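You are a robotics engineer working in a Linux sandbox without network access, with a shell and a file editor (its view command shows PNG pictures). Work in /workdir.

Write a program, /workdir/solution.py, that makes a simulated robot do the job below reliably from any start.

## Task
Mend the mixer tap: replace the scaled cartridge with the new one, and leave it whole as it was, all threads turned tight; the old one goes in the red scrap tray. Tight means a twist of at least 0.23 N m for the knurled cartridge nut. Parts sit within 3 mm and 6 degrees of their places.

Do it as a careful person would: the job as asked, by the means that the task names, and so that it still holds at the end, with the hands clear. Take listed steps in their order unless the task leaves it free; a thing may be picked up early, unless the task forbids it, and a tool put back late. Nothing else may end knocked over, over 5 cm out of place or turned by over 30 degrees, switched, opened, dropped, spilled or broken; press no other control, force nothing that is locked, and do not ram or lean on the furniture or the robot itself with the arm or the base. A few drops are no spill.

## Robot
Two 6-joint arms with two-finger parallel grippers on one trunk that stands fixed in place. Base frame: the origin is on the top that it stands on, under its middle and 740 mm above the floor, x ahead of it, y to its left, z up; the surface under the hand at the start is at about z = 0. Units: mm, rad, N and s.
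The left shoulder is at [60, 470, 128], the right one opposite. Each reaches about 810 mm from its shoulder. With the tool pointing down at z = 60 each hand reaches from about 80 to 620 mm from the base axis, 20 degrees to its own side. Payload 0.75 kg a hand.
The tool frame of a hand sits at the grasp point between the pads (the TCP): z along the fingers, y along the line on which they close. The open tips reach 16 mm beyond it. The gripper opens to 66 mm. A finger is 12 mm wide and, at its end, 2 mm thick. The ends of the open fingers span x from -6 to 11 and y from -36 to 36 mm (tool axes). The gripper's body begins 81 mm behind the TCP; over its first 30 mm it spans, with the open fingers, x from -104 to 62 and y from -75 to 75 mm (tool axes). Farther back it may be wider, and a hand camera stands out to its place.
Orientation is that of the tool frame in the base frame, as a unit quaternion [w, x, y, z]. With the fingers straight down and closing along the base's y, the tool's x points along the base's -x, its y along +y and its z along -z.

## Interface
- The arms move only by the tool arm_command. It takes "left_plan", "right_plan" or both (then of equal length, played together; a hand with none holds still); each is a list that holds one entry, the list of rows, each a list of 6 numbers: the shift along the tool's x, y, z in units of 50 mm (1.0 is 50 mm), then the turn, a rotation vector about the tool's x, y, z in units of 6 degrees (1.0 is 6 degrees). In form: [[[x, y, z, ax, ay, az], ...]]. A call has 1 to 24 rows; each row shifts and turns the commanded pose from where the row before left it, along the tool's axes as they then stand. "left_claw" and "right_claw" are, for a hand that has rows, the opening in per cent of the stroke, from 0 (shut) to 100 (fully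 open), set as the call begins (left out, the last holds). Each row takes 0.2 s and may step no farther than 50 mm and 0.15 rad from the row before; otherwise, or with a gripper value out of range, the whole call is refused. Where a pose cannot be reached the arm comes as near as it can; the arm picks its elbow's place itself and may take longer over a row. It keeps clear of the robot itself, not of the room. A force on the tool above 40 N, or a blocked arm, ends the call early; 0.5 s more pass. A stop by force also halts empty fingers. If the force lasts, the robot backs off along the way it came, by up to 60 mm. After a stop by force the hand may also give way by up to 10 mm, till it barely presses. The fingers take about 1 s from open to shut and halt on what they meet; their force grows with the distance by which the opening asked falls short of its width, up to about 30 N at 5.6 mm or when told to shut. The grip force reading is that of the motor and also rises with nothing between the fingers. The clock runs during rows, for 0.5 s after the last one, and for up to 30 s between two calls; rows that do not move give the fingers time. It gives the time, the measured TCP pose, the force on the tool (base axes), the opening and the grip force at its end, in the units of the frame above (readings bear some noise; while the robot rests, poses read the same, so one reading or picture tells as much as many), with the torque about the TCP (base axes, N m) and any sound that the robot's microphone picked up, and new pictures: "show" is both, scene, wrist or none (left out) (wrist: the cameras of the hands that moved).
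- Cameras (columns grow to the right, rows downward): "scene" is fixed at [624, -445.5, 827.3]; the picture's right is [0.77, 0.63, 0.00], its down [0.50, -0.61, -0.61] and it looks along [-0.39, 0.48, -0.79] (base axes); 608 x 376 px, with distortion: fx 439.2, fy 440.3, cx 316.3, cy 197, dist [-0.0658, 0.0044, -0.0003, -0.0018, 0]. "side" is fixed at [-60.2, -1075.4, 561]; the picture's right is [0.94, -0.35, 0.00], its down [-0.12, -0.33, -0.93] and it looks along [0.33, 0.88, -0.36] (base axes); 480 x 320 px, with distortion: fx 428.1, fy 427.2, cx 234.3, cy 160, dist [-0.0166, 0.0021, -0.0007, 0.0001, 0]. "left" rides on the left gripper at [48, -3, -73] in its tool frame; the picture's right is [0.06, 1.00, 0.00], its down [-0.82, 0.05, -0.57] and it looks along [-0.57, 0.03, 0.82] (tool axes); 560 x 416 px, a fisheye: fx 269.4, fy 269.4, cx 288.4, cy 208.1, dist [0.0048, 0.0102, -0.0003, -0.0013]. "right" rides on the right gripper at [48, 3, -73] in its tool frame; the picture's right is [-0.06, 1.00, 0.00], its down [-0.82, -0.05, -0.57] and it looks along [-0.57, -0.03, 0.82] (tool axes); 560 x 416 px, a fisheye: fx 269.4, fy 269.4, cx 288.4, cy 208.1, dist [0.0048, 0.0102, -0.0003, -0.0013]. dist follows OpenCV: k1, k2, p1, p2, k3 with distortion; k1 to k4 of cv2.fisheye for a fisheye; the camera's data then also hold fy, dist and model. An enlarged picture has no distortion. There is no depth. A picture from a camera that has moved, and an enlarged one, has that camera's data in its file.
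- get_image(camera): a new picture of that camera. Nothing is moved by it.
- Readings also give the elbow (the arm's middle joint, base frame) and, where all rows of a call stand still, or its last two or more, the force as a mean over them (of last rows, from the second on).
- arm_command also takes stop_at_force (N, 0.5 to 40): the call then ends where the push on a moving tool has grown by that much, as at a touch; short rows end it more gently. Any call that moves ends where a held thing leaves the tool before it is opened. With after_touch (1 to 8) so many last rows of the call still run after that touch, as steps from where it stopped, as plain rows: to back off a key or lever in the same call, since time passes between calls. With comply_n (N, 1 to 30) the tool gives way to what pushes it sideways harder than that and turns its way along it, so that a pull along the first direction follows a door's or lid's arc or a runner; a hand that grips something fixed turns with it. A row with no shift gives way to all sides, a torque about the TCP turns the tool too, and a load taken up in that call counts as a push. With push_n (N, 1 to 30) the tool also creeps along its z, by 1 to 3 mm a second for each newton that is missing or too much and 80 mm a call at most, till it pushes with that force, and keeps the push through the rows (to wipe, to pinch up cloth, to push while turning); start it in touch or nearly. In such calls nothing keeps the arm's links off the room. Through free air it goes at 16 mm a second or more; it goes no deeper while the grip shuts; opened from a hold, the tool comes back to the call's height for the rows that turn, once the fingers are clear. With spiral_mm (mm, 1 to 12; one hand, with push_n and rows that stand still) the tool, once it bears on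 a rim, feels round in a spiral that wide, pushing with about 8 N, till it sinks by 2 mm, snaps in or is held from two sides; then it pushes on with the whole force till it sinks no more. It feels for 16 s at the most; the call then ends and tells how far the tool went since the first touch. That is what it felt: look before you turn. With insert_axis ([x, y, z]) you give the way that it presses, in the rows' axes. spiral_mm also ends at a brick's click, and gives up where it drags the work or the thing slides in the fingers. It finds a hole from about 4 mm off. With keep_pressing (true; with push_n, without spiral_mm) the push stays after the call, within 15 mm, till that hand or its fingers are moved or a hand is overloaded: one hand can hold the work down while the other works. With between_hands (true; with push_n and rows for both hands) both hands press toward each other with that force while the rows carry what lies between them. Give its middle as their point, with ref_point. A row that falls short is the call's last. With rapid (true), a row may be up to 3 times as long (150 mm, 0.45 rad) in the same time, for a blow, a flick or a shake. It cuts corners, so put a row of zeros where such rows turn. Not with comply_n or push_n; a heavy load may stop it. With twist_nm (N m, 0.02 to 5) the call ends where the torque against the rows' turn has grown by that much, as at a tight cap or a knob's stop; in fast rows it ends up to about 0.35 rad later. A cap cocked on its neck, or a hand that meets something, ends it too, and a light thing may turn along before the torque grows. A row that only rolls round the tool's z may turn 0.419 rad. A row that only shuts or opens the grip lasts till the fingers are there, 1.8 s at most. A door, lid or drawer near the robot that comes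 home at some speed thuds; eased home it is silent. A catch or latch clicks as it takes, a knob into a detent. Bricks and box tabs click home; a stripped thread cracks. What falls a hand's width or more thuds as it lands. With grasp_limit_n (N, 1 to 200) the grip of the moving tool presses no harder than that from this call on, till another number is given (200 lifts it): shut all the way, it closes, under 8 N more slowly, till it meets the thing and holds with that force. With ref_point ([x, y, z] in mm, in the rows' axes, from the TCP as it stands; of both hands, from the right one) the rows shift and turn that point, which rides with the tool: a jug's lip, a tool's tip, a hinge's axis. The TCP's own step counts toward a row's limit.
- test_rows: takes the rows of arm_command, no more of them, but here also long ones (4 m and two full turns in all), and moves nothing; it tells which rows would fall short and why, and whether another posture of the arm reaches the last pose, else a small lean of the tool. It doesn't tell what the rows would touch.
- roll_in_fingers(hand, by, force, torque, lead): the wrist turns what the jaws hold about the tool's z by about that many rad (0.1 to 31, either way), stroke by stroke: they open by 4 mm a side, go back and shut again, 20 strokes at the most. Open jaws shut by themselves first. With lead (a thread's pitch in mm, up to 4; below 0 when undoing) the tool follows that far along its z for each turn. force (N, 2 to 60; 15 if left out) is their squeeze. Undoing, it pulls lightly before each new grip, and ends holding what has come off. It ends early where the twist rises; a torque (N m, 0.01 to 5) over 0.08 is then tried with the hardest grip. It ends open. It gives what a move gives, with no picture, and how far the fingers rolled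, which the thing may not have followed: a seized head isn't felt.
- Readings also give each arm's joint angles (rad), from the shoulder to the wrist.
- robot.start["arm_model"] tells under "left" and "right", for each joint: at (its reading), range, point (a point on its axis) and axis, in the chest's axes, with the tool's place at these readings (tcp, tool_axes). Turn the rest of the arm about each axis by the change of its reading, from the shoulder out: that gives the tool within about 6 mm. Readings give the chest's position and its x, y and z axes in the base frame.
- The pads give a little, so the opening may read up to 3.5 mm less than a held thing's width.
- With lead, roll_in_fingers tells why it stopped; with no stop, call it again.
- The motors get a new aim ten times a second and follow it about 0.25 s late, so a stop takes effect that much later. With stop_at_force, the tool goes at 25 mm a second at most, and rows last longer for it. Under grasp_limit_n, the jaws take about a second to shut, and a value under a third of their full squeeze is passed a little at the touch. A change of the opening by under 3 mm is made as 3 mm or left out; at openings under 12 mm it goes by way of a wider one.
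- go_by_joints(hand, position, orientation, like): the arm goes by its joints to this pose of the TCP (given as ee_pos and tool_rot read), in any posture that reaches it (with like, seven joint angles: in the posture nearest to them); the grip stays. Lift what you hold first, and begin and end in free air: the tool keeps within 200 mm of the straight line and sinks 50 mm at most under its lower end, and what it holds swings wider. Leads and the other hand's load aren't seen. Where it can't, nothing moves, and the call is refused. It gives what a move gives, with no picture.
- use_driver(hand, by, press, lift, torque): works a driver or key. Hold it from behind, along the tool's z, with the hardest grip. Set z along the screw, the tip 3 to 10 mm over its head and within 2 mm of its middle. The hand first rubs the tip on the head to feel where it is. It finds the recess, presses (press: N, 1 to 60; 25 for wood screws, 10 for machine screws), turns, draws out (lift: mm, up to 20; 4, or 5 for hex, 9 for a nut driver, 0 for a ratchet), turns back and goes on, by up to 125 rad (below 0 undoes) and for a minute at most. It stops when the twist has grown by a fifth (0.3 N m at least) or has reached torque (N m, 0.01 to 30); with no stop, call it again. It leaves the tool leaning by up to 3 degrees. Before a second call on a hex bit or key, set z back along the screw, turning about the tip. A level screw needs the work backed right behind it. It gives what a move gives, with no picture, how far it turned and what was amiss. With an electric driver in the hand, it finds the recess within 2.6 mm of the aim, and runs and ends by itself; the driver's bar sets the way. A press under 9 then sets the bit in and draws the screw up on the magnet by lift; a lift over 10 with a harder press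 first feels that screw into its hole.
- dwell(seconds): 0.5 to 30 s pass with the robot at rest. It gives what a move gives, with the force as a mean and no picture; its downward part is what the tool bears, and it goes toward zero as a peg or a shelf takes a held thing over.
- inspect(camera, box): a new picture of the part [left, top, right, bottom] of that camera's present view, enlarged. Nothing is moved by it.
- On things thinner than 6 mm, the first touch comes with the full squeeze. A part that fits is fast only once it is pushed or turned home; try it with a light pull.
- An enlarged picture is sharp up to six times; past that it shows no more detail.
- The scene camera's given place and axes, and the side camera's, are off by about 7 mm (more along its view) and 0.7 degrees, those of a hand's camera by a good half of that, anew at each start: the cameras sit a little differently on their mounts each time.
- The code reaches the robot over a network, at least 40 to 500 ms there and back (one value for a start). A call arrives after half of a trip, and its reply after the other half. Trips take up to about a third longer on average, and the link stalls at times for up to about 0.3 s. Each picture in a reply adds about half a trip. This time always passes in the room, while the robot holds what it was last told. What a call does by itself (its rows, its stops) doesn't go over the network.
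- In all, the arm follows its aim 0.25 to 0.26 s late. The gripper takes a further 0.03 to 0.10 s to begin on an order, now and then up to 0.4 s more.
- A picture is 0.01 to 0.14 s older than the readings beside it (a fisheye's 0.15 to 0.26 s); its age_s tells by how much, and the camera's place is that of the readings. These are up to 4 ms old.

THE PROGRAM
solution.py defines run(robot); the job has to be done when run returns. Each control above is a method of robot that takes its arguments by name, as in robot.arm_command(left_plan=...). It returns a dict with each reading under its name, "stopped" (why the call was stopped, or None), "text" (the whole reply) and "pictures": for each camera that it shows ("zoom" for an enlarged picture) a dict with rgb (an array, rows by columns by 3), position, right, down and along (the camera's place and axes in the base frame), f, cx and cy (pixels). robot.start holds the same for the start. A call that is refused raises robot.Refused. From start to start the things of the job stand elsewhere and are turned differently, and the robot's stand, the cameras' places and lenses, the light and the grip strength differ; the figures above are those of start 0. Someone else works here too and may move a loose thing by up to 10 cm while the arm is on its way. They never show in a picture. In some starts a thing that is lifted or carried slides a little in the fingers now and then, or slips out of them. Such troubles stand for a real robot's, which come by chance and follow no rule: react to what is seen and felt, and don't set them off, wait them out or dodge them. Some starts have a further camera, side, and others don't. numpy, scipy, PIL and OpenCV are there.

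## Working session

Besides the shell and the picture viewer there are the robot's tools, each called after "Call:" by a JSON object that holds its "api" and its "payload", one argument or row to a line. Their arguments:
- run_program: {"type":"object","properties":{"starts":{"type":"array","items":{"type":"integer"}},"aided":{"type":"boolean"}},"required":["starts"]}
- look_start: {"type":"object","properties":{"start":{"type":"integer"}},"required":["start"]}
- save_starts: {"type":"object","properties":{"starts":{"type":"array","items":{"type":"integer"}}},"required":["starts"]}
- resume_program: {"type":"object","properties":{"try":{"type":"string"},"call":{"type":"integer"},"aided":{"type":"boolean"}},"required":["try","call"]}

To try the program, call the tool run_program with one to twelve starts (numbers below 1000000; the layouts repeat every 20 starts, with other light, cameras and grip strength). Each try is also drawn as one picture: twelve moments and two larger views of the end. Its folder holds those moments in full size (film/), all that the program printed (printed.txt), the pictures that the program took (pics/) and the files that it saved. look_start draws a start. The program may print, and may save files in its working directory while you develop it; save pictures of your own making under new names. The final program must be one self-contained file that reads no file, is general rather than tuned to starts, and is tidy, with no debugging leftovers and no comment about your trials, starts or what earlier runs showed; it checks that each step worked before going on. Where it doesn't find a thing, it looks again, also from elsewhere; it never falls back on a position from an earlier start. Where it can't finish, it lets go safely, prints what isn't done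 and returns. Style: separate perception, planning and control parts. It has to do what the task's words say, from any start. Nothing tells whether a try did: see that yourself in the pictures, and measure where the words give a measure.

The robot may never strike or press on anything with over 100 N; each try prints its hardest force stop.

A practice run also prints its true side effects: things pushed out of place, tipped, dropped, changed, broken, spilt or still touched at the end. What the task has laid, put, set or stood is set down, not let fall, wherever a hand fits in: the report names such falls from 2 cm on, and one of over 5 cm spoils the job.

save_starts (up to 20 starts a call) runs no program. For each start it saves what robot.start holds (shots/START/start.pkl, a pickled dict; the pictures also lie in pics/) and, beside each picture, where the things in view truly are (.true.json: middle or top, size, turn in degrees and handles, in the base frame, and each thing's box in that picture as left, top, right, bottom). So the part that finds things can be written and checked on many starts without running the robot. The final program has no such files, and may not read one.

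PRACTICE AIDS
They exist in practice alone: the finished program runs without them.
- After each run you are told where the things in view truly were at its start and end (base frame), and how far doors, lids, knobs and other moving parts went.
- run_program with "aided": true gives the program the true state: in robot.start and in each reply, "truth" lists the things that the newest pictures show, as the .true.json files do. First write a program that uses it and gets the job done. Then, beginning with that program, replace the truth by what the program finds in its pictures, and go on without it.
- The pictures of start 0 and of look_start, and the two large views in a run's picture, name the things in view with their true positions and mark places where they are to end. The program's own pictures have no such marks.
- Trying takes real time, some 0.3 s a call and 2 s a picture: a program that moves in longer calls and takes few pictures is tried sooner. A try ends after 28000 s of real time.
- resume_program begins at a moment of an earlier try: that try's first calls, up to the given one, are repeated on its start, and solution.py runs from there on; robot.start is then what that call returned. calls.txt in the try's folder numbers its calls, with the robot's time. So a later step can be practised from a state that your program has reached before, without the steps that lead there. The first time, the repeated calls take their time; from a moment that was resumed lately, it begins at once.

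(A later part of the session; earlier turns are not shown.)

View /workdir/runs/066_start215/film.png

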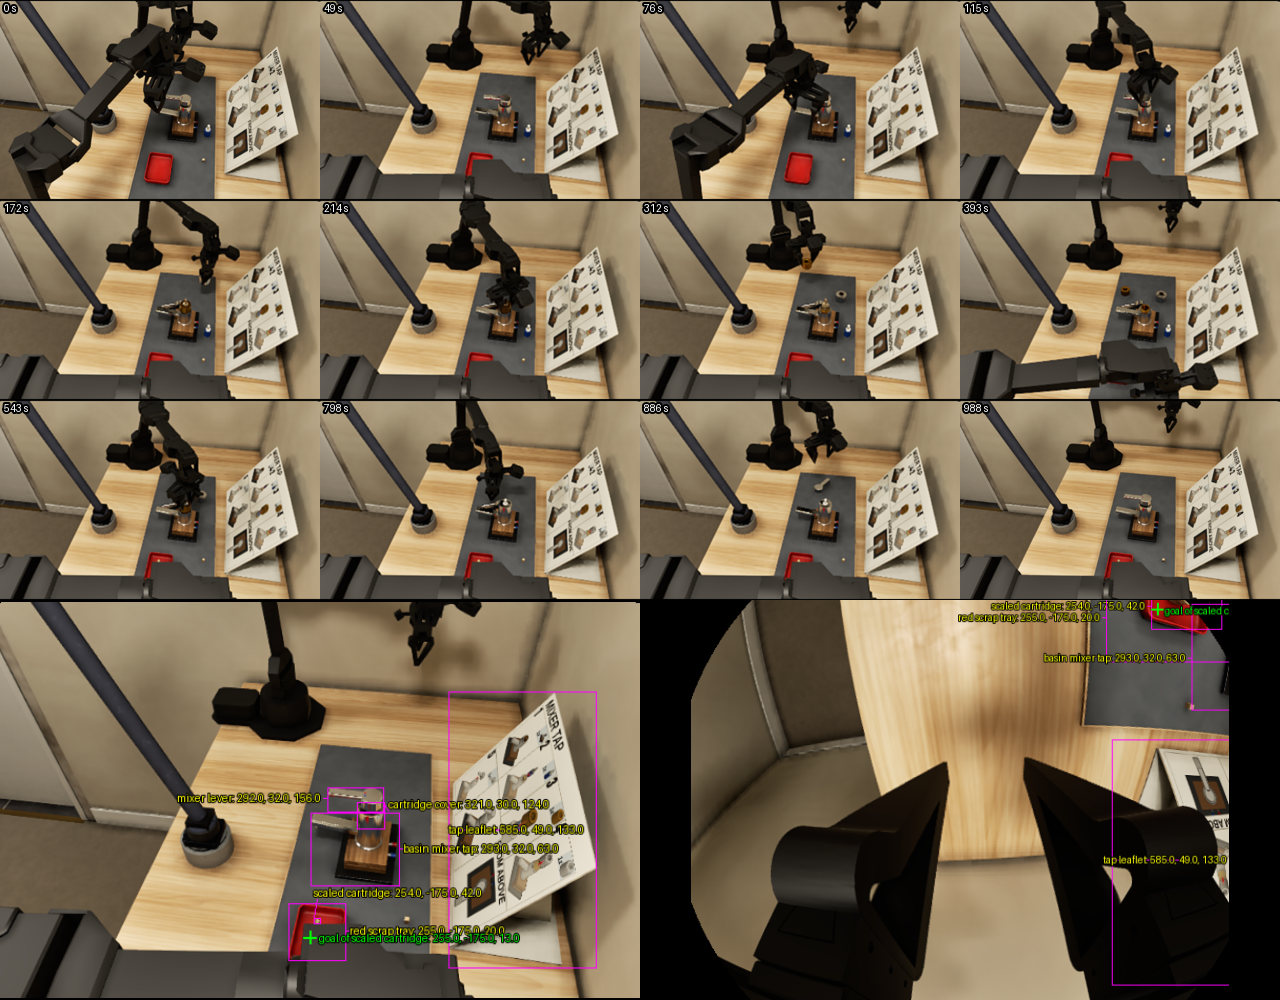

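View /workdir/runs/066_start218/film.png

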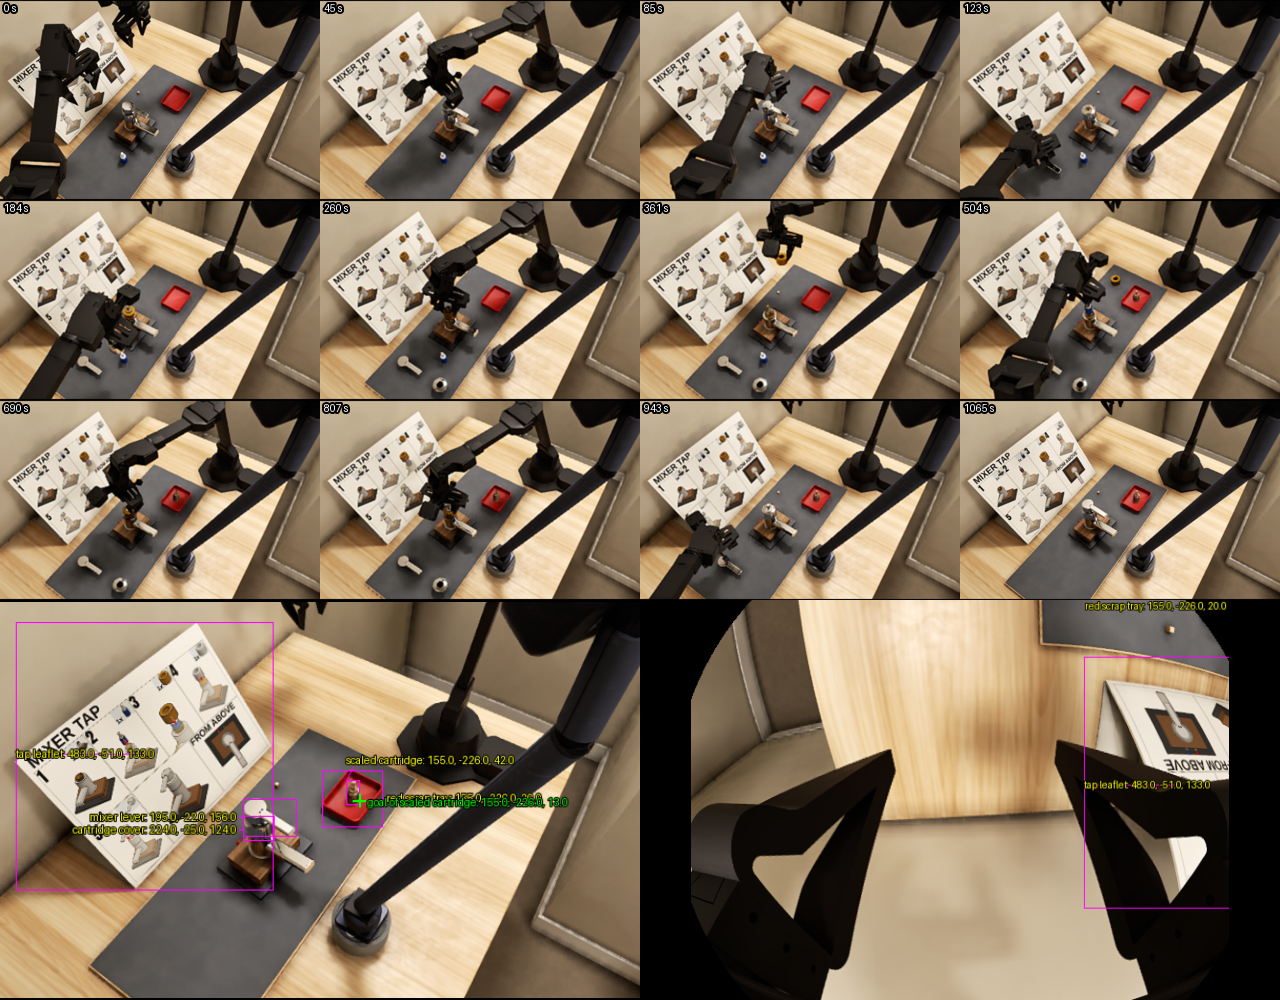

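```bash
cd /workdir; for s in 214 215 218 219; do echo == $s; cat runs/066_start$s/printed.txt | cut -c1-200; ls runs/066_start$s; done; sed -n 1,5p runs/066_start215/calls.txt | cut -c1-300
```

```text
== 214
Trouble: the lever slipped out of the fingers
The tap is mended.
calls.txt
film
film.png
pics
printed.txt
solution.py
== 215
Trouble: the lever slipped out of the fingers
Trouble: the left hand has no free way to its goal
Trouble: the left hand has no free way to its goal
Trouble: the left hand has no free way to its goal
Trouble: the left hand has no free way to its goal
The tap is mended.
calls.txt
film
film.png
pics
printed.txt
solution.py
== 218
Trouble: the new cartridge is not where it was put
The tap is mended.
calls.txt
film
film.png
pics
printed.txt
solution.py
== 219
Trouble: the lever has shifted in the fingers
The tap is mended.
calls.txt
film
film.png
pics
printed.txt
solution.py
1 10.0 s arm_command
2 12.0 s arm_command
3 15.7 s arm_command
4 16.8 s dwell
5 16.9 s get_image
```

```bash
cd /workdir/src && wc -l *.py | tail -60 | awk '{printf "%s:%s ", $2,$1}'; echo; cat e_job.py
```

```text
lg.py:5 rep.py:12 sh.py:8 t1.py:8 t10.py:12 t11.py:13 t12.py:6 t13.py:22 t14.py:9 t15.py:11 t16.py:12 t17.py:26 t18.py:24 t19.py:9 t2.py:15 t20.py:8 t21.py:28 t22.py:25 t23.py:23 t24.py:26 t25.py:25 t26.py:15 t27.py:14 t28.py:16 t29.py:10 t3.py:14 t30.py:29 t31.py:20 t32.py:9 t33.py:23 t34.py:21 t35.py:17 t36.py:14 t37.py:19 t38.py:36 t39.py:64 t4.py:13 t40.py:19 t41.py:7 t42.py:10 t5.py:10 t6.py:9 t7.py:21 t8.py:12 t9.py:36 t_lib.py:60 tr.py:8 x1.py:25 x10.py:8 x11.py:11 x12.py:21 x13.py:11 x2.py:21 x3.py:28 x4.py:14 x5.py:28 x6.py:24 x8.py:27 x9.py:11 total:2865 


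# ----------------------------------------------------------------------------------------------------------------------
# Control: the job
# ----------------------------------------------------------------------------------------------------------------------

STANDING = [3, 3, 0, 0, 0, 2]
MOUNTED = [1, 1, 2, 0.02, 0.02, 0.05]
THREADED = [0.3, 0.3, 1.5, 0, 0, 0]
CLAMPED = [0.8, 0.8, 0.3, 0, 0, 0.3]
HELD = [1.5, 0.5, 1.5, 0.01, 0.04, 0.02]
THREAD, STROKE, TIGHT = 19.0, 5.4, 0.40


class Job:
    """wound is the angle by which the nut is turned onto its thread, which is THREAD long."""

    def __init__(self, robot):
        self.robot, self.scene, self.hands = robot, Scene(), []
        self.wound, self.tugs = THREAD, 0

    # Looking

    def locate_hands(self, reply, board):
        """Makes hands that take the board to be at this pose, and scores how well their own pictures agree."""
        scene, score = Scene(), 0
        hands = [Hand(self.robot, side, inverse(board), reply) for side in ("left", "right")]
        for hand in hands:
            hand.camera.pose, reading = find_mount(hand.lens, hand.camera.pose, hand.opening), hand.pose
            if hand.camera.pose is None:
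                return 0, hands
            found = scene.locate_anew(hand.camera, hand.view(reply["pictures"][hand.side]))
            score += found[scene.board][1] + found[scene.tap][1] - 4 * np.linalg.norm(gap(hand.pose, reading)[:3])
            hand.learn(found[scene.tap][1] > 60 and not scene.misfit(found))
        return score, hands

    def survey(self):
        """Finds the board and where the hands truly are. For a further try the hands turn their cameras another way."""
        reply = self.robot.start
        for swing in (0, 4, -8, 12, -16):
            if swing:
                rows = [[[0, 0, 0, 0, 0, int(np.sign(swing))]] * abs(swing) + [[0] * 6] * 3]
                reply = self.robot.arm_command(left_plan=rows, right_plan=rows, show="both")
            boards = [find_board(View(picture)) for picture in reply["pictures"].values()]
            tries = [self.locate_hands(reply, board) for board in boards if board is not None]
            score, hands = max(tries + [(0, [])], key=lambda entry: entry[0])
            if score > 250:
                self.hands = hands
                return
        raise Fatal("the cameras do not show the tap on its board")

    def calibrate(self):
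        """Shows each hand the whole tap with the board round it, which tells best what its readings are off by."""
        for hand in self.hands:
            self.travel(hand, plan_view(hand, self.scene.tap.pose[:3, 3], 235))
            self.look(hand)

    def look(self, hand, focus=None, wide=True):
        """Takes pictures, an enlarged one if there is a thing to focus on, and corrects the hand's pose by them."""
        hand.settle()
        scene, views = self.scene, [hand.wide_view()] if wide else []
        if focus:
            views.append(hand.close_view(carry(focus.placed, 20 * UP), 100 if focus is scene.tray else 70))
        if not wide:
            scene.locate(hand.camera, views, 1.5)
        hand.learn(wide and scene.take_bearings(hand.camera, views))
        return views

    def sees(self, hand, thing, spread, wide=False):
        """Measures the thing anew; tells whether it is about where it was thought to be."""
        share = self.scene.measure(hand.camera, self.look(hand, thing, wide), thing, spread)
        hand.learn(False)
        return share >= FOUND or not wide and self.sees(hand, thing, spread, True)

    def check_load(self, hand, wide=False):
        """Measures how the load sits in the fingers, also if it has slid or swung in them."""
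        part = hand.load
        if not self.sees(hand, part, HELD if part.sides != 4 else HELD[:5] + [0], wide):
            swings = [frame(turn([0, angle, 0]), PADS) @ frame(position=-PADS) @ part.pose
                      for angle in steps(0.5, 0.125)]
            if not self.scene.best_of(hand.camera, self.look(hand, part), part, swings, [4, 0.5, 4, 0.01, 0.06, 0]):
                raise Trouble(f"the {part.name} has shifted in the fingers")
            hand.learn(False)

    def seek(self, hand, thing):
        view, radius = self.look(hand)[0], 75 if thing.sides > 2 else 120
        return any(self.scene.recognise(hand.camera, hand.close_view(place, radius), thing, place)
                   for place in self.scene.likely_places(hand.camera, view, thing))

    def seek_on_tap(self, hand, part):
        """Tells whether the part lies on the tap, straight or askew."""
        scene, before = self.scene, part.pose
        self.travel(hand, hand.over(scene.tap.pose[:3, 3], 215, 0.35))
        part.attach(scene.tap)
        part.pose = upright((part.seat + part.entry) / 2 * UP, yaw_of(part.pose))
        scene.things.append(part)
        poses = [nudged(part.pose, tilt) for tilt in grid(about_x=steps(0.2, 0.2), about_y=steps(0.2, 0.2))]
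        if scene.best_of(hand.camera, self.look(hand, part), part, poses, [2, 2, 6, 0.08, 0.08, 0.2]):
            return True
        scene.forget(part)
        part.pose = before
        return False

    def find(self, thing):
        """Searches for a thing whose place is not known, first from where the hands are and then from elsewhere."""
        scene = self.scene
        if thing in scene.things:
            return
        hands = sorted(self.hands, key=lambda hand: hand.parked)
        if scene.over_tap(thing) and any(self.seek_on_tap(hand, thing) for hand in hands):
            return
        if any(self.seek(hand, thing) for hand in hands if not hand.parked and hand.pose[2, 3] > 170):
            return
        last, points = thing.pose[:3, 3], grid([-190, -60, 70], [-250, -100, 100, 250])[:, :3]
        for point in [last] + sorted(points, key=lambda point: np.linalg.norm(point - last)):
            hand = self.hand_near(point)
            self.travel(hand, plan_view(hand, point), 66 if hand.load is None else None)
            if self.seek(hand, thing):
                return
        raise Fatal(f"the {thing.name} is nowhere to be seen")

    # Moving

    def hand_near(self, point):
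        """The hand that reaches over the point with the less stretched arm."""
        def stretch(hand):
            joints, miss = hand.chain.solve(hand.over(point, 160))
            return miss / 50 - joints[2]

        return min(self.hands, key=stretch)

    def park(self, hand):
        if not hand.parked:
            shoulder = hand.chain.points[0]
            goal = pointing_down([shoulder[0] + 330, shoulder[1] - 40 * np.sign(shoulder[1]), 240])
            hand.follow(plan_path(self.scene, hand, goal))
            hand.parked = True

    def travel(self, hand, goal, opening=None):
        for other in self.hands:
            if other is not hand:
                self.park(other)
        hand.parked = False
        stopped = hand.follow(plan_path(self.scene, hand, goal), opening)
        if stopped:
            raise Trouble(f"the {hand.name} was stopped on its way: {stopped}")

    def back_off(self, hand):
        """Raises the hand till it, and what it holds, is clear of what stands around; tells whether it got there."""
        others, rise = [thing for thing in self.scene.things if thing is not hand.load], max(0, 80 - hand.pose[2, 3])
        while rise < 120 and clearance(carry(raised(hand.pose, rise), hand.outline()), others) < 20:
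            rise += 5
        return not rise or hand.creep(raised((hand.load or hand).placed, rise), 12)

    # Handling parts

    def approach(self, hand, part, grip):
        """Brings the open fingers round the part. The grip counts as failed till they are there."""
        planned, spread = resting(part) @ grip.pose, MOUNTED if part.parent is self.scene.tap else STANDING
        part.failed_grips.append(planned)
        self.travel(hand, raised(planned, lift_from(part, part.parent, self.scene)), opening_for(grip.width))
        for wide, height, pace, tolerance in ((True, 18, 20, 3), (False, 0, 6, 1.0)):
            if not self.sees(hand, part, spread, wide):
                self.scene.forget(part)
                raise Trouble(f"the {part.name} is not where it was")
            goal = resting(part) @ grip.pose
            if np.abs(gap(goal, planned) / np.repeat([12, 0.4], 3)).max() > 1:
                raise Trouble(f"the {part.name} has moved")
            if not hand.creep(raised(goal, height), pace, tolerance):
                raise Trouble(f"the fingers were held up on their way round the {part.name}")
        part.failed_grips.pop()

    def pick(self, part, places):
        """Takes the part with a grip that suits one of the places, and lifts it clear; gives the hand."""
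        scene, plan = self.scene, plan_grip(self.scene, self.hands, part, resting(part), places)
        if plan is None:
            scene.forget(part)
            raise Trouble(f"no hand can take the {part.name} from where it is")
        hand, grip = plan
        self.approach(hand, part, grip)
        hand.set_fingers(0)
        if abs(hand.opening - grip.width) > 2:
            raise Trouble(f"the fingers did not close squarely on the {part.name}")
        holder, start, before = part.parent, part.placed, part.pose
        part.attach(hand)
        hand.load, part.width, part.laid = part, grip.width, False
        for each in self.hands:
            each.heard = ""
        if part.sides == 4 or holder is not scene.tap:  # the pads centre a loose part, and square up a square stem
            held, rotation = carry(grip.pose, PADS), grip.pose[:3, :3].T if part.sides == 4 else part.pose[:3, :3]
            part.pose = frame(rotation, carry(part.pose, held) * [1, 0, 1] - rotation @ held)
        loose, pace = (self.loosen(hand, start), 10) if holder is scene.tap else (True, 30)
        if loose and hand.creep(raised(start, lift_from(part, holder, scene)), pace):
            return hand
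        hand.creep(raised(part.placed, min(0, start[2, 3] + 4 - part.placed[2, 3])), 6)
        self.let_go(hand, holder)
        part.pose = before
        raise Trouble(f"the {part.name} does not come free")

    def loosen(self, hand, start):
        """Starts the load off the tap; tells whether it comes. A lever that is snapped on needs a tug."""
        if hand.load is not self.scene.lever:
            return hand.creep(raised(start, 6), 4)
        hand.bear(6)
        if hand.load.placed[2, 3] > start[2, 3] + 3:
            return True
        self.tugs += 1
        hand.tug(min(25 + 25 * self.tugs, 120))
        hand.bear(0)
        return "pop" in hand.heard or hand.load.placed[2, 3] > start[2, 3] + 25

    def let_go(self, hand, holder):
        part, hand.load, part.laid = hand.load, None, True
        part.attach(holder if holder is self.scene.tap else None)
        hand.set_fingers(opening_for(part.width))

    def bring_over(self, hand, places):
        """Carries the load to above the best of the places; gives that place."""
        scene, part = self.scene, hand.load
        holder, pose = plan_place(scene, hand, part, Grip(inverse(part.pose), part.width), places)[1]
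        self.travel(hand, raised(holder.placed @ pose, lift_from(part, holder, scene)) @ inverse(part.pose))
        return holder, pose

    def set_down(self, hand, holder, pose):
        """Lowers the load to its place, lets it go and takes the hand away."""
        lift = lift_from(hand.load, holder, self.scene)
        if holder is self.scene.tap:
            self.insert(hand, pose)
        else:
            hand.creep(raised(holder.placed @ pose, 14), 25)
            hand.creep(raised(holder.placed @ pose, -0.5), 6)
        self.let_go(hand, holder)
        hand.creep(raised(hand.pose, 18), 9)
        hand.creep(raised(hand.pose, lift - 18), 40)

    def insert(self, hand, pose):
        """Lowers the held part onto the tap, feeling for the way in if it meets a rim."""
        part, tap = hand.load, self.scene.tap

        def goal(height):
            return tap.placed @ raised(pose, height - part.seat)

        for again in (False, True):
            hand.creep(goal(part.entry + 10), 8)
            self.check_load(hand, again)
            hand.creep(goal(part.entry + 3), 3, 0.6)
            if not hand.creep(goal(part.rest + 0.5), 3) and part.placed[2, 3] > part.rest + 2.5:
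                hand.press(6, spiral_mm=3)
                hand.roll(gap(goal(0), part.placed)[5], 0.03, twist_nm=0.15)
            if part.placed[2, 3] < part.rest + 3.5:
                return
        raise Trouble(f"the {part.name} does not go into its place")

    def move(self, part, places):
        """Takes the part to the best of the places, each a holder and a pose in its frame, and sees it there."""
        scene, hand = self.scene, self.pick(part, places)
        holder, pose = self.bring_over(hand, places)
        if holder is scene.tray and not self.sees(hand, holder, STANDING, wide=True):
            scene.forget(holder)
            self.find(holder)
            holder, pose = self.bring_over(hand, places)
            self.sees(hand, holder, STANDING, wide=True)
        self.check_load(hand, wide=holder is not scene.tray)
        self.set_down(hand, holder, pose)
        if holder is not scene.tap:
            part.pose = holder.placed @ pose
        if 0.1 < tilt_of(pose) < 1.4:  # let go on its edge, the part drops onto its foot and is sought anew
            scene.forget(part)
        elif not self.sees(hand, part, MOUNTED if holder is scene.tap else STANDING):
            scene.forget(part)
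            raise Trouble(f"the {part.name} is not where it was put")

    def stand_up(self, part):
        """Sets a part that has fallen over upright again, in several moves if that cannot be done in one."""
        for limit in range(70, 200, 30):
            self.find(part)
            if part.stands:
                return
            self.move(part, plan_stand_up(self.scene, self.hands, part, limit))
        raise Trouble(f"the {part.name} still lies on its side")

    # Turning the nut

    def see_nut(self, hand):
        nut = self.scene.nut
        nut.pose = upright(np.interp(self.wound, [0, THREAD], [nut.rest, nut.seat]) * UP)
        if not self.sees(hand, nut, THREADED, wide=True):
            self.scene.forget(nut)
            raise Trouble("the nut is not where its thread would have it")

    def over_nut(self):
        """Brings the nearer hand over the nut, with its fingers straight down."""
        scene, hand = self.scene, self.hand_near(self.scene.tap.pose[:3, 3])
        self.travel(hand, hand.over(scene.tap.pose[:3, 3], 200, 0.2), 66)
        self.see_nut(hand)
        self.travel(hand, hand.over(scene.tap.pose[:3, 3], 160))
        return hand

    def grip_nut(self, hand, wrist, offset):
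        """Grips the nut anew with the last joint at this angle, the nut's axis offset mm from that of the joint."""
        nut = self.scene.nut
        if hand.opening < 50:
            hand.set_fingers(54)
        hand.roll(wrist - hand.wrist, 0.4)
        self.see_nut(hand)
        heading = yaw_of(hand.pose @ inverse(pointing_down((0, 0, 0))))
        grip = grip_on(nut.holds[0], heading, 0, np.array([offset, 0, PADS[2]]))
        hand.creep(upright(nut.placed[:3, 3]) @ grip.pose, 6, 0.6)
        hand.set_fingers(0)
        if abs(hand.opening - nut.width) > 2:
            raise Trouble("the fingers did not close on the nut")

    def turn_nut(self, hand, angle, pace, **options):
        before = hand.wrist
        stopped = hand.roll(angle, pace, **options)
        self.wound -= hand.wrist - before
        if hand.opening < self.scene.nut.width - 4:
            raise Trouble("the nut slipped out of the fingers")
        return stopped

    def leave_nut(self, hand):
        hand.set_fingers(66)
        hand.roll(-hand.wrist, 0.4)
        hand.creep(raised(hand.pose, 25), 15)

    def unscrew(self):
        nut = self.scene.nut
        self.wound = min(self.wound, np.interp(nut.pose[2, 3] - 1.5, [nut.seat, nut.rest], [THREAD, 0]))
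        hand = self.over_nut()
        if self.wound > THREAD - 0.3:
            self.grip_nut(hand, -0.2, PADS[0])
            self.turn_nut(hand, 0.4, 0.05)
        for _ in range(max(1, int(np.ceil((self.wound + 2) / STROKE)))):
            self.grip_nut(hand, -STROKE / 2, 0.5)
            self.turn_nut(hand, STROKE, 0.25)
        self.leave_nut(hand)
        nut.pose = upright(nut.rest * UP)

    def run_down(self, hand):
        """Turns the nut on under a light push till it meets resistance, slowly near the end of its thread."""
        for _ in range(6):
            self.grip_nut(hand, STROKE / 2, 0.5)
            hand.bear(-2)
            brisk = np.clip(THREAD - 1.3 - self.wound, 0, STROKE)
            if (self.turn_nut(hand, -brisk, 0.12, twist_nm=0.15)
                    or self.turn_nut(hand, brisk - STROKE, 0.03, twist_nm=0.12)):
                return
        raise Trouble("the nut does not take on its thread")

    # The steps

    def take_off(self, part):
        scene = self.scene
        self.find(part)
        if part.parent is scene.tap:
            if part is scene.nut and part.pose[2, 3] < part.rest + 1:
                self.unscrew()
            self.move(part, plan_spots(scene, self.hands, part, turned([np.eye(4)], part.turns)))

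    def scrap(self):
        scene = self.scene
        self.find(scene.tray)
        self.find(scene.old)
        if not (scene.old.laid and scene.in_tray(carry(scene.old.placed, 20 * UP))):
            stances = turned([np.eye(4)] if scene.old.stands else scene.old.lying)
            self.move(scene.old, [(scene.tray, raised(stance, TRAY_FLOOR)) for stance in stances])

    def put_on(self, part):
        scene = self.scene
        self.stand_up(part)
        if scene.sits(part):
            return
        if part is scene.nut:
            self.wound = 0.0
        self.move(part, [(scene.tap, upright(part.seat * UP, yaw)) for yaw in part.turns])
        if not scene.sits(part):
            raise Trouble(f"the {part.name} does not sit in its place")
        part.pose = upright(part.rest * UP, yaw_of(part.pose))

    def tighten(self):
        """Tightens the nut till the wrist reads TIGHT, which leaves room for the friction in that reading."""
        scene, nut, twists = self.scene, self.scene.nut, [0.0]
        if nut not in scene.things or not scene.sits(scene.new):
            self.take_off(nut)
        self.put_on(scene.new)
        self.put_on(nut)
        hand = self.over_nut()
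        self.run_down(hand)
        self.grip_nut(hand, 0.3, PADS[0])
        while len(twists) < 24 and np.mean(twists[-2:]) < TIGHT - 0.02 * sum(twist > 0.3 for twist in twists):
            self.turn_nut(hand, -0.025, 0.025)
            twists.append(hand.twist)
        self.leave_nut(hand)
        if max(twists) < 0.3:
            raise Trouble("the nut is not tight yet")
        if not self.sees(hand, nut, THREADED) or nut.pose[2, 3] > nut.seat + 2:
            scene.forget(nut)
            raise Trouble("the nut has jammed above its seat")
        nut.pose, self.wound = upright(nut.seat * UP), THREAD
        if self.sees(hand, scene.new, CLAMPED) and not scene.sits(scene.new):
            raise Trouble("the cartridge has turned under the nut")

    def press_home(self):
        """Presses on the lever's hub with the fingertips till it snaps onto the stem."""
        scene, lever, hand = self.scene, self.scene.lever, self.hand_near(self.scene.tap.pose[:3, 3])

        def over_hub(height, lean):
            tips = frame(position=[9 if lean else 4, 0, 16.5])
            return hand.over(scene.tap.pose[:3, 3], lever.seat + lever.height + height, lean) @ inverse(tips)

        def snapped():
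            return any("snap" in each.heard for each in self.hands)

        self.put_on(lever)
        if snapped():
            return
        lean = min(np.radians([0, 4, 8]), key=lambda lean: hand.chain.strain([over_hub(8, lean)]) + 60 * lean)
        self.travel(hand, over_hub(25, 2 * lean), 66)
        self.sees(hand, lever, MOUNTED, wide=True)
        hand.set_fingers(14)
        hand.creep(over_hub(3, lean), 8, 1.0)
        for force in range(6, 30, 2):
            if hand.bear(-force) or snapped():
                break
        hand.bear(0)
        hand.creep(over_hub(25, 2 * lean), 15)
        hand.set_fingers(66)
        if not self.sees(hand, lever, MOUNTED):
            scene.forget(lever)
        if not (snapped() and scene.sits(lever)):
            raise Trouble("the lever has not snapped home in its place")

    # The course of the job

    def recover(self):
        """Brings the hands into free air and sets down what they still hold. What sticks on the tap is left there."""
        for hand in self.hands:
            part = hand.load
            if part and (hand.opening < part.width - 4 or not self.back_off(hand) and self.scene.over_tap(part)):
                self.scene.forget(part)
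                hand.load = None
            if not hand.parked and not hand.load:
                hand.set_fingers(min(66, hand.opening + 25))
                self.back_off(hand)
        for hand in self.hands:
            if hand.load:
                part = hand.load
                easiest = min(part.stances, key=lambda stance: (stance @ inverse(part.pose))[2, 2])
                self.set_down(hand, *self.bring_over(hand, plan_spots(self.scene, [hand], part, turned([easiest]))))
                self.scene.forget(part)

    def attempt(self, step, *arguments):
        for again in range(6):
            try:
                if again:
                    self.recover()
                return step(*arguments)
            except Trouble as trouble:
                print("Trouble:", trouble)
        raise Fatal("too many tries")

    def withdraw(self):
        self.recover()
        for hand in self.hands:
            self.park(hand)

    def run(self):
        scene = self.scene
        plan = [("finding the tap", self.survey),
                ("calibrating the hands", self.calibrate),
                ("finding the scrap tray", self.find, scene.tray),
                ("finding the new cartridge", self.find, scene.new),
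                ("taking the lever off", self.take_off, scene.lever),
                ("taking the cover off", self.take_off, scene.cover),
                ("taking the nut off", self.take_off, scene.nut),
                ("scrapping the old cartridge", self.scrap),
                ("fitting the new cartridge", self.put_on, scene.new),
                ("putting the nut on", self.put_on, scene.nut),
                ("tightening the nut", self.tighten),
                ("putting the cover on", self.put_on, scene.cover),
                ("putting the lever on", self.put_on, scene.lever),
                ("pressing the lever home", self.press_home)]
        try:
            while plan:
                self.attempt(*plan[0][1:])
                plan.pop(0)
            print("The tap is mended.")
        except Fatal as reason:
            print(f"Giving up: {reason}. Not done:", ", ".join(step[0] for step in plan))
        try:
            self.attempt(self.withdraw)
        except Fatal:
            print("The hands could not be withdrawn.")


def run(robot):
    Job(robot).run()
```

```bash
cd /workdir/src && cat d_arm.py; cat dbg.py | head -80; cat tt.sh sh.py
```

```text
# ----------------------------------------------------------------------------------------------------------------------
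# Control: the hands
# ----------------------------------------------------------------------------------------------------------------------

class Hand(Thing):
    """One arm with its gripper and camera. Its pose is the true one: the readings, corrected by what the camera saw."""

    PLAY = np.array([1.2, 11.0, 3.0, 2.0, 2.5, 1.2]) * 1e-3
    DOUBT = np.array([0.015, 0.008, 0.008, 0.035, 0.035, 0.045, 10, 10, 5])  # of the joints' zeros and the arm's place
    STIFFNESS = np.array([100, 240, 170, 50, 150, 12]) * 1e3

    def __init__(self, robot, side, base, reply):
        super().__init__(side + " hand", Shape())
        self.robot, self.side, self.base = robot, side, base
        self.nominal, self.chain = Chain(robot.start, side, base), Chain(robot.start, side, base)
        self.normal, self.evidence = np.diag(self.DOUBT ** -2), np.zeros(9)
        self.slack, self.load, self.parked, self.heard = np.zeros(6), None, False, ""
        self.read(reply)
        self.lens = View(reply["pictures"][side])
        self.camera = Thing("camera", Shape(), base @ self.lens.pose)
        self.camera.attach(self)

    def call(self, control, **arguments):
        try:
            return getattr(self.robot, control)(**arguments)
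        except self.robot.Refused as refusal:
            raise Trouble(f"a call was refused: {refusal}")

    def read(self, reply):
        w, x, y, z = reply[self.side + "_tool_rot"]
        tool = self.base @ frame(Rotation.from_quat([x, y, z, w]).as_matrix(), reply[self.side + "_ee_pos"])
        joints = np.array(reply[self.side + "_joint angles"])[self.chain.moving]
        pose, jacobian = self.nominal.forward(joints)
        self.joints = joints + np.linalg.solve(jacobian, gap(tool, pose))
        self.pose = self.chain.forward(self.joints)[0]
        self.opening, self.wrist = reply[self.side + "_opening"], self.chain.spin * self.joints[5]
        self.push, self.twist = reply[self.side + "_contact_force"][2], reply[self.side + "_wrist_torque"][2]
        self.heard += str(reply.get("heard") or "")

    def learn(self, fully):
        """Takes the present pose, as a picture gave it, for right. A full view also tells of the joints' offsets."""
        if fully:
            pose, jacobian = self.nominal.forward(self.joints)
            weights = np.repeat([1.0, 250.0], 3)
            slope = np.c_[jacobian, np.eye(6, 3)] * weights[:, None]
            self.normal += slope.T @ slope
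            self.evidence += slope.T @ (gap(self.pose, pose) * weights)
            self.chain.offsets = np.linalg.solve(self.normal, self.evidence)[:6]
        self.chain.rest = np.zeros(6)
        self.chain.rest = gap(self.pose, self.chain.forward(self.joints)[0])

    def over(self, point, height, lean=0.0):
        """The pose at this height over the point, heading away from the shoulder."""
        return pointing_down([*point[:2], height], np.arctan2(*(point - self.chain.points[0])[1::-1]), lean)

    def outline(self):
        """Points on the outside of the hand and round what it holds."""
        points = hand_points(self.opening)
        if self.load:
            corners = [self.load.footprint + height * UP for height in (0, self.load.height)]
            points = np.concatenate([points, carry(self.load.pose, np.concatenate(corners))])
        return points

    def view(self, picture):
        view = View(picture)
        for outline in finger_outlines(self.opening):
            view.cover(carry(inverse(self.camera.pose), loop(outline, 3)[None, :, 0]), 0.012)
        return view

    def settle(self):
        """Pictures are older than the readings, so the arm has to stand for a moment before one is taken."""
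        self.read(self.call("dwell", seconds=0.6))

    def wide_view(self):
        return self.view(self.call("get_image", camera=self.side)["pictures"][self.side])

    def close_view(self, point, radius):
        seen_at = carry(inverse(self.camera.placed), point)
        half = min(130, self.lens.focal[0] * radius / np.linalg.norm(seen_at))
        middle = np.clip(self.lens.project(seen_at), half, self.lens.size - half)
        box = [int(value) for value in np.r_[middle - half, middle + half]]
        return self.view(self.call("inspect", camera=self.side, box=box)["pictures"]["zoom"])

    def run(self, rows, opening=None, **options):
        """Runs rows given in mm and rad; gives the reason if the call was stopped."""
        rows = (np.array(rows) / np.repeat([50, np.radians(6)], 3)).tolist()
        if opening is not None:
            options[self.side + "_claw"] = float(100 * opening / 66)
        reply = self.call("arm_command", **{self.side + "_plan": [rows]}, **options)
        self.read(reply)
        if reply["stopped"] or "push_n" in options:
            self.slack[:] = 0
        if self.load and self.opening < self.load.width - 4:
            raise Trouble(f"the {self.load.name} slipped out of the fingers")
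        return reply["stopped"]

    def set_fingers(self, opening):
        self.run(np.zeros((2, 6)), opening)

    def roll(self, angle, pace, **options):
        """Turns the last joint alone, counterclockwise as seen from above; gives the reason if it was stopped."""
        count = int(np.ceil(abs(angle) / pace))
        rows = grid(about_z=np.full(count, -angle / max(count, 1)))
        for first in range(0, count, 24):
            stopped = self.run(rows[first:first + 24], **options)
            if stopped:
                return stopped

    def _slack_after(self, travel, slack):
        """Friction leaves each joint behind its aim, by the slack, on the side from which it came."""
        ahead = np.sign(travel) * np.maximum(self.PLAY, np.sign(travel) * slack)
        return np.where(np.abs(travel) > 3e-4, ahead, slack)

    def _aim_at(self, aims, opening=None, **options):
        """Leads the joints' aims through these angles; tells if it was stopped."""
        poses = [self.nominal.forward(aim)[0] for aim in [self.joints + self.slack, *aims]]
        moves = [inverse(before) @ after for before, after in zip(poses, poses[1:])]
        stopped = self.run([np.r_[move[:3, 3], turn_of(move[:3, :3])] for move in moves], opening, **options)
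        if not stopped:
            self.slack = aims[-1] - self.joints
        return stopped

    def bear(self, force):
        """Sets the joints' aims off from where they stand, so that the hand bears straight up with this force."""
        torques = force * self.chain.forward(self.joints)[1][2]
        last = self.joints + self.slack
        aim = self.joints + torques / self.STIFFNESS + np.tanh(torques / 500) * self.PLAY
        return self._aim_at(np.linspace(last, aim, 3 + int(np.abs(aim - last).sum() / 0.04))[1:])

    def tug(self, by):
        """One brisk, short pull straight up; the inertia of what the load is stuck on keeps that in its place."""
        lift = self.chain.forward(self.joints)[1][2]
        give, aim = lift / self.STIFFNESS, self.joints + self.slack
        self._aim_at([aim + share * by * give / (lift @ give) for share in (1, 1, 1, 1, 1, 0.5, 0, 0)], rapid=True)

    def follow(self, path, opening=None):
        """Moves through these joint angles, taking up the slack of joints that turn back; tells if it was stopped."""
        for first in range(0, len(path), 24):
            start = joints = self.joints
            slack, aims = self.slack, []
            for goal in path[first:first + 24]:
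                slack, joints = self._slack_after(goal - joints, slack), goal
                aims.append(joints + slack)
            stopped = self._aim_at(aims, opening)
            if stopped:
                return stopped
            moved = np.abs(self.joints - start) > 1.5e-3
            self.slack = np.where(moved, np.sign(slack) * self.PLAY, self.slack).clip(-2 * self.PLAY, 2 * self.PLAY)

    def trim(self, change, point):
        """The joints' travel for a small change at the point, and the rise that it gives.

        A joint that has to turn back lands less surely, and is left alone if the others can do its work.
        """
        tolerance = np.array([0.3, 0.3, 1.5, 0.015, 0.015, 0.015])
        jacobian = self.chain.forward(self.joints)[1]
        jacobian[:3] += np.cross(jacobian[3:].T, point - self.pose[:3, 3]).T
        slope, wanted, options = jacobian / tolerance[:, None], change / tolerance, []
        for used in itertools.product((0, 1), repeat=6):
            part = slope * used
            travel = np.linalg.solve(part.T @ part + 100 * np.eye(6), part.T @ wanted)
            doubt = 0.12 * self.PLAY * used + 0.25 * np.abs(self._slack_after(travel, self.slack) - self.slack)
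            options.append((np.sum((part @ travel - wanted) ** 2) + np.sum((slope * doubt) ** 2), tuple(travel)))
        travel = np.array(min(options)[1])
        return travel, jacobian[2] @ travel

    def creep(self, goal, pace, tolerance=np.inf, force=13.0):
        """Brings the hand, or what it holds, up or down to the goal, keeping it in line; tells whether it got there.

        It gives up, and eases off, when the hand stays behind its aim against this force.
        """
        thing, owed, spare = self.load or self, 0.0, 3
        way = np.sign(goal[2, 3] - thing.placed[2, 3])
        while owed < 2 or (-way * self.push < force and owed < 2.5 * force):
            change, height = gap(goal, thing.placed), thing.placed[2, 3]
            if change[2] * way < 1.5:
                spare, overshot = spare - 1, change[2] * way < -2.5 - tolerance
                if spare < 0 or np.hypot(*change[:2]) < tolerance and not overshot:
                    return True
                way = -way if overshot else way
            change[2] = way * np.clip(change[2] * way, 0, pace)
            travel, rise = self.trim(change, thing.placed[:3, 3])
            if self.follow(np.linspace(self.joints, self.joints + travel, 3 + int(np.abs(travel).sum() / 0.08))[1:]):
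                return False
            asked, gained = max(rise * way, 0.5), max((thing.placed[2, 3] - height) * way, 0)
            owed = 0.0 if gained > 0.6 * asked and -way * self.push < 10 else max(0.0, owed + asked - gained)
        self.run(np.tile(np.r_[-way * owed / 4 * self.pose[2, :3], 0, 0, 0], (4, 1)))
        self.slack[:] = 0
        return False

    def press(self, force, **options):
        """Pushes straight down with this force."""
        return self.run(np.zeros((8, 6)), push_n=force, insert_axis=(-self.pose[2, :3]).tolist(), **options)


import pickle, time, traceback, functools
np.set_printoptions(precision=1,suppress=True,linewidth=220)
LOG=[]; EV=[]; DEPTH=[0]; JOB=[None]; T0=time.time()
def pack(r):
    r=dict(r)
    if r.get('pictures'): r['pictures']={c:dict(p,rgb=cv2.imencode('.png',np.asarray(p['rgb']))[1]) for c,p in r['pictures'].items()}
    return r
def state():
    j=JOB[0]
    if j is None: return None
    s=j.scene; S={t.name:(t.pose.copy(),t.parent and t.parent.name) for t in s.things}
    for h in j.hands: S[h.name]=(h.pose.copy(),h.camera.pose,h.opening)
    return S
class Spy:
    def __init__(s,robot): s._r=robot; s.start=robot.start; s.Refused=robot.Refused; LOG.append(('start',{},pack(robot.start),None))
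    def __getattr__(s,name):
        def f(**k):
            st=state(); r=getattr(s._r,name)(**k); LOG.append((name,k,pack(r),st))
            x=extra(r) if name=='arm_command' else []
            if x: ev('  !! '+' | '.join(x)[:260])
            return r
        return f
def extra(r): return [l for l in r['text'].split('\n') if l and not l.startswith(('stops so far','left_','right_','chest','clock','left joints','right joints','truth','head pan'))]
def ev(t): EV.append((len(LOG)-1,'  '*DEPTH[0]+t,state()))
def short(a):
    if isinstance(a,Thing): return a.name
    if isinstance(a,np.ndarray) and a.shape==(4,4): return '%s'%a[:3,3]
    if isinstance(a,Grip): return 'w%.0f z%s'%(a.width,a.pose[:3,2])
    if isinstance(a,(list,tuple,np.ndarray,View,Scene,Job)): return ''
    return '%.3g'%a if isinstance(a,float) else str(a)
def where(t): P=t.placed; return '%s y%.0f t%.1f'%(P[:3,3],57.3*yaw_of(P),57.3*tilt_of(P))
def trace(cls,name,after=None,head=True):
    f=getattr(cls,name)
    @functools.wraps(f)
    def g(self,*a,**k):
        t=name+'('+','.join(x for x in map(short,a) if x)+')'
        if head: ev(t); DEPTH[0]+=1
        try: r=f(self,*a,**k)
        finally: DEPTH[0]-=head
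        if after: ev(('= ' if head else t+' ')+after(self,r,*a,**k))
        return r
    setattr(cls,name,g)
for n in 'survey calibrate pick insert move approach unscrew tighten grip_nut press_home recover stand_up seek seek_on_tap'.split():
    if hasattr(Job,n): trace(Job,n)
trace(Job,'travel',lambda s,r,h,g,*a,**k:'miss %s q %s'%(gap(g,h.pose)*[1,1,1,57,57,57],np.array2string(h.joints,precision=2)),False)
trace(Hand,'set_fingers',lambda s,r,*a:'-> %.1f at %s'%(s.opening,s.pose[:3,3]),False)
trace(Hand,'press',lambda s,r,*a,**k:'%s %s'%(k,where(s.load or s)),False)
trace(Hand,'roll',lambda s,r,*a,**k:'q6 %.3f Tz %.2f at %s'%(s.joints[5],s.twist,s.pose[:3,3]),False)
trace(Hand,'bear',lambda s,r,*a:'%s F%.0f'%(s.pose[:3,3],s.push),False)
trace(Hand,'tug',lambda s,r,*a:'%s'%(s.pose[:3,3]),False)
trace(Scene,'take_bearings',lambda s,r,c,v:'bearings %s %s tap %s'%(r,c.parent.pose[:3,3],where(s.tap)),False)
trace(Scene,'follow_tap',lambda s,r,*a:where(s.tap))
trace(Scene,'recognise',lambda s,r,c,v,t,p:'%s %s'%(p,r),False)
_measure=Scene.measure
def measure(s,c,v,t,*a,**k):
    p=t.pose; r=_measure(s,c,v,t,*a,**k); ev('measure %s %.2f %s d%s'%(t.name,r,where(t),gap(t.pose,p)*[1,1,1,57,57,57])+(' inhand %s'%carry(t.pose,t.holds[0].pose[:3,3]) if isinstance(t.parent,Hand) else '')); return r
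Scene.measure=measure
_locate=Scene.locate
def locate(s,c,v,*a,**k):
    p=c.parent.pose; r=_locate(s,c,v,*a,**k); ev('locate %s b %.2f/%d t %.2f/%d d%s tap %s %.1f'%('W' if v[0].fisheye else 'z',*r[s.board],*r[s.tap],gap(c.parent.pose,p)*[1,1,1,57,57,57],s.tap.pose[:2,3],57.3*yaw_of(s.tap.pose))); return r
Scene.locate=locate
_creep,_follow,TRACK=Hand.creep,Hand.follow,[]
def follow(s,*a,**k): r=_follow(s,*a,**k); TRACK.append(((s.load or s).placed,s.push)); return r
def creep(s,goal,*a,**k):
    TRACK[:]=[((s.load or s).placed,s.push)]; r='exc'
    try: r=_creep(s,goal,*a,**k); return r
    finally: ev('creep %s %s: '%(goal[:3,3],r)+' '.join('%.1f/%.0f/%.1f%s'%(np.hypot(*g[:2]),-g[2],57*np.linalg.norm(g[3:]),'[F%.0f]'%f if abs(f)>9 else '') for g,f in((gap(goal,p),f) for p,f in TRACK)))
Hand.creep,Hand.follow=creep,follow
_init=Job.__init__
def init(s,robot): _init(s,robot); JOB[0]=s
Job.__init__=init
_print=print
def print(*a): ev('PRINT '+' '.join(map(str,a))); _print(len(LOG)-1,*a)
_run=run
def run(robot):
    try: _run(Spy(robot))
    except Exception: print(traceback.format_exc()[-1500:])
    finally:
# tt.sh run_start from to [width]
d=$(ls -d /workdir/runs/0$(echo $1 | sed 's/_/_start/')); awk -v a=$2 -v b=$3 '$1>=a && $1<=b' $d/trace.txt | grep -Ev "${5:-measure .* 0\.[0-3][0-9] \[|locate|head pan}" | tr -s ' ' | cut -c1-${4:-150}
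from t_lib import *
# usage: sh.py cols width run:i,i,ir run:i ...
cols=int(sys.argv[1]); w=int(sys.argv[2]); ims=[]; L=[]
for a in sys.argv[3:]:
    n,I=a.split(':'); R=Run(n); I=I.split(',')
    if I==['z']: I=[str(i) for i,l in enumerate(R.LOG) if l[0]=='inspect']
    ims+=[R.show(int(i.strip('r')),w,'r' in i) for i in I]; L+=[n+':'+i for i in I]
mont(ims,cols,w,labels=L)
```

```bash
cd /workdir && for d in runs/05[5-9]_* runs/06*; do f=$d/printed.txt; n=$(grep -c "lever slipped" $f); [ "$n" != 0 ] && echo $d $n; done; ls -d runs/05[5-9]_* runs/06* | wc -l; for s in 214 215; do sed -n 55,85p runs/066_start$s/calls.txt | tr '\n' ';'; echo; ls runs/066_start$s/pics | head -40 | grep png | tr '\n' ' '; echo; done
```

```text
runs/055_start139 1
runs/060_start168 1
runs/060_start171 1
runs/060_start176 1
runs/065_start205 1
runs/066_start214 1
runs/066_start215 1
105
55 121.3 s arm_command;56 122.5 s dwell;57 122.6 s get_image;58 122.8 s inspect;59 124.5 s arm_command;60 125.9 s arm_command;61 126.9 s arm_command;62 127.9 s arm_command;63 128.9 s arm_command;64 131.2 s arm_command;65 132.2 s arm_command;66 133.4 s arm_command;67 134.4 s arm_command;68 136.0 s arm_command;69 137.2 s dwell;70 137.3 s inspect;71 143.9 s arm_command;72 145.2 s arm_command;73 150.8 s arm_command;74 154.2 s arm_command;75 155.4 s dwell;76 155.5 s get_image;77 155.7 s inspect;78 157.2 s arm_command;79 158.4 s arm_command;80 159.7 s arm_command;81 160.9 s dwell;82 161.0 s inspect;83 162.5 s arm_command;84 163.5 s arm_command;85 164.5 s arm_command;
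000_left.png 000_right.png 000_scene.png 000_side.png 007_left.png 016_right.png 018_right.png 019_zoom.png 023_right.png 024_zoom.png 028_right.png 029_zoom.png 031_right.png 032_zoom.png 034_zoom.png 035_zoom.png 040_right.png 041_zoom.png 050_left.png 051_zoom.png 
55 124.0 s arm_command;56 125.0 s arm_command;57 126.6 s arm_command;58 127.8 s arm_command;59 131.4 s arm_command;60 132.8 s arm_command;61 134.0 s dwell;62 134.1 s get_image;63 134.6 s inspect;64 145.5 s arm_command;65 146.7 s dwell;66 146.8 s get_image;67 146.9 s inspect;68 148.5 s arm_command;69 150.1 s arm_command;70 151.3 s dwell;71 151.4 s inspect;72 152.8 s arm_command;73 153.8 s arm_command;74 155.0 s arm_command;75 156.0 s arm_command;76 157.4 s arm_command;77 158.4 s arm_command;78 159.4 s arm_command;79 160.4 s arm_command;80 161.4 s arm_command;81 162.4 s arm_command;82 163.4 s arm_command;83 164.4 s arm_command;84 165.4 s arm_command;85 166.4 s arm_command;
000_left.png 000_right.png 000_scene.png 000_side.png 007_left.png 015_right.png 017_right.png 018_zoom.png 027_left.png 028_zoom.png 036_right.png 037_zoom.png 040_right.png 041_zoom.png 042_zoom.png 043_zoom.png 053_left.png 054_zoom.png 058_left.png 059_zoom.png 
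```

```bash
cd /workdir && for r in 055_start139 060_start168 060_start171 060_start176 065_start205; do d=runs/$r; if [ -f $d/trace.txt ]; then echo == $r; n=$(grep -n "lever slipped" $d/trace.txt | head -1 | cut -d: -f1); sed -n "$((n-7)),$((n))p" $d/trace.txt | tr -s ' ' | cut -c1-170; else echo == $r no trace; fi; done; grep -n "lever" src/b_shapes.py src/b_scene.py src/c_chain.py | head -20
```

```text
== 055_start139
14 creep [ -1.4 1.1 185.7] True: 3.2/18/1.6 1.2/2/1.4 0.2/-3/1.8
16 locate z b 1.00/23 t 0.84/87 d[ 0.1 0.1 0. -0.1 0.1 -0.1] tap [-0.1 0.5] -0.4
16 measure lever 0.79 [ 0.3 0.4 144.4] y-1 t0.1 d[ 0.3 0. -0.5 0.2 -0. 0. ]
20 creep [ -1. 1.1 167.3] True: 0.2/15/1.8 0.4/10/1.8 0.7/6/1.6 1.3/1/1.5 0.3/-1/1.7
21 set_fingers(0) -> 39.2 at [ -1.6 0.9 164.7]
22 bear(6) [ -1.5 0.8 164.7] F-12
23 !! heard: pop | stopped in row 5 (left hand): the held thing left the tool; the commanded pose is now the measured one
23 PRINT Trouble: the lever slipped out of the fingers
== 060_start168 no trace
== 060_start171 no trace
== 060_start176 no trace
== 065_start205
59 creep [ 1.3 -1.7 185.7] True: 0.3/22/0.4 1.4/5/0.7 0.1/-3/1.3
61 locate z b 0.97/34 t 0.91/150 d[-0.2 0.1 0.1 -0.1 0.1 0.1] tap [-0.7 -0.8] 0.0
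61 measure lever 0.83 [ -0.7 -0.9 145. ] y0 t0.6 d[-0.4 -0.1 0.1 -0.4 -0.2 0.7]
64 creep [ 0.9 -1.8 167.8] True: 0.6/15/1.4 0.4/10/1.1 0.6/2/1.5 0.3/1/1.3
65 set_fingers(0) -> 39.2 at [ 0.5 -2.2 168.9]
66 bear(6) [ 0.4 -2.2 169.1] F-20
67 !! heard: pop | stopped in row 5 (left hand): the held thing left the tool; the commanded pose is now the measured one
67 PRINT Trouble: the lever slipped out of the fingers
src/b_scene.py:49:        self.lever = Part("lever", LEVER, 145, 159, 159, 1, [0], [hub, handle_edges, handle_faces])
src/b_scene.py:54:        self.nut.rest, self.lever.rest = 113, 146
src/b_scene.py:55:        self.lever.lying = [self.lever.lying[0] @ upright((0, 0, 0), roll) for roll in (-1.72, 1.72)]
src/b_scene.py:56:        self.lever.righted = [frame(turn(tilt), 20 * np.sin(np.linalg.norm(tilt)) * UP)
src/b_scene.py:58:        self.things = [self.board, self.tap, self.lever, self.cover, self.nut, self.old]
src/c_chain.py:195:    stances = part.inverted if inverted and part is scene.lever else part.lying
src/c_chain.py:197:    if not inverted or part is scene.lever:
```

```bash
cd /workdir && python - <<'E'
import cv2,glob,numpy as np
ims=[]
for r,ids in (('066_start214',['040_right','041_zoom','050_left','051_zoom']),('066_start215',['040_right','043_zoom','053_left','054_zoom'])):
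    for i in ids:
        im=cv2.imread(f'runs/{r}/pics/{i}.png'); im=cv2.resize(im,(360,int(360*im.shape[0]/im.shape[1]))); c=np.zeros((360,360,3),np.uint8); c[:im.shape[0]]=im[:360]; cv2.putText(c,r[-3:]+':'+i,(4,14),0,0.5,(0,255,255)); ims.append(c)
cv2.imwrite('v/a.png',np.vstack([np.hstack(ims[:4]),np.hstack(ims[4:])]))
E
for s in 214 215; do sed -n 25,54p runs/066_start$s/calls.txt | tr '\n' ';' | sed 's/arm_command/A/g'; echo; done
```

```text
25 55.0 s inspect;26 57.7 s inspect;27 60.2 s inspect;28 66.8 s A;29 68.0 s dwell;30 68.2 s get_image;31 68.8 s inspect;32 77.2 s A;33 80.4 s A;34 85.8 s A;35 90.6 s A;36 91.9 s dwell;37 92.0 s get_image;38 92.1 s inspect;39 93.8 s A;40 95.2 s A;41 96.4 s dwell;42 96.7 s inspect;43 98.3 s A;44 99.3 s A;45 100.3 s A;46 101.3 s A;47 102.9 s A;48 103.9 s A;49 106.1 s A;50 107.1 s A;51 108.5 s A;52 109.8 s A;53 110.8 s A;54 116.2 s A;
25 72.2 s A;26 73.4 s dwell;27 73.5 s get_image;28 74.0 s inspect;29 76.1 s dwell;30 76.2 s get_image;31 76.8 s inspect;32 79.8 s inspect;33 82.3 s inspect;34 90.1 s A;35 91.9 s A;36 97.4 s A;37 101.6 s A;38 102.8 s dwell;39 102.9 s get_image;40 103.4 s inspect;41 109.1 s A;42 110.3 s dwell;43 110.4 s get_image;44 110.5 s inspect;45 112.3 s A;46 113.5 s dwell;47 113.6 s inspect;48 115.0 s A;49 116.0 s A;50 116.9 s A;51 117.9 s A;52 119.0 s A;53 120.8 s A;54 121.8 s A;
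```

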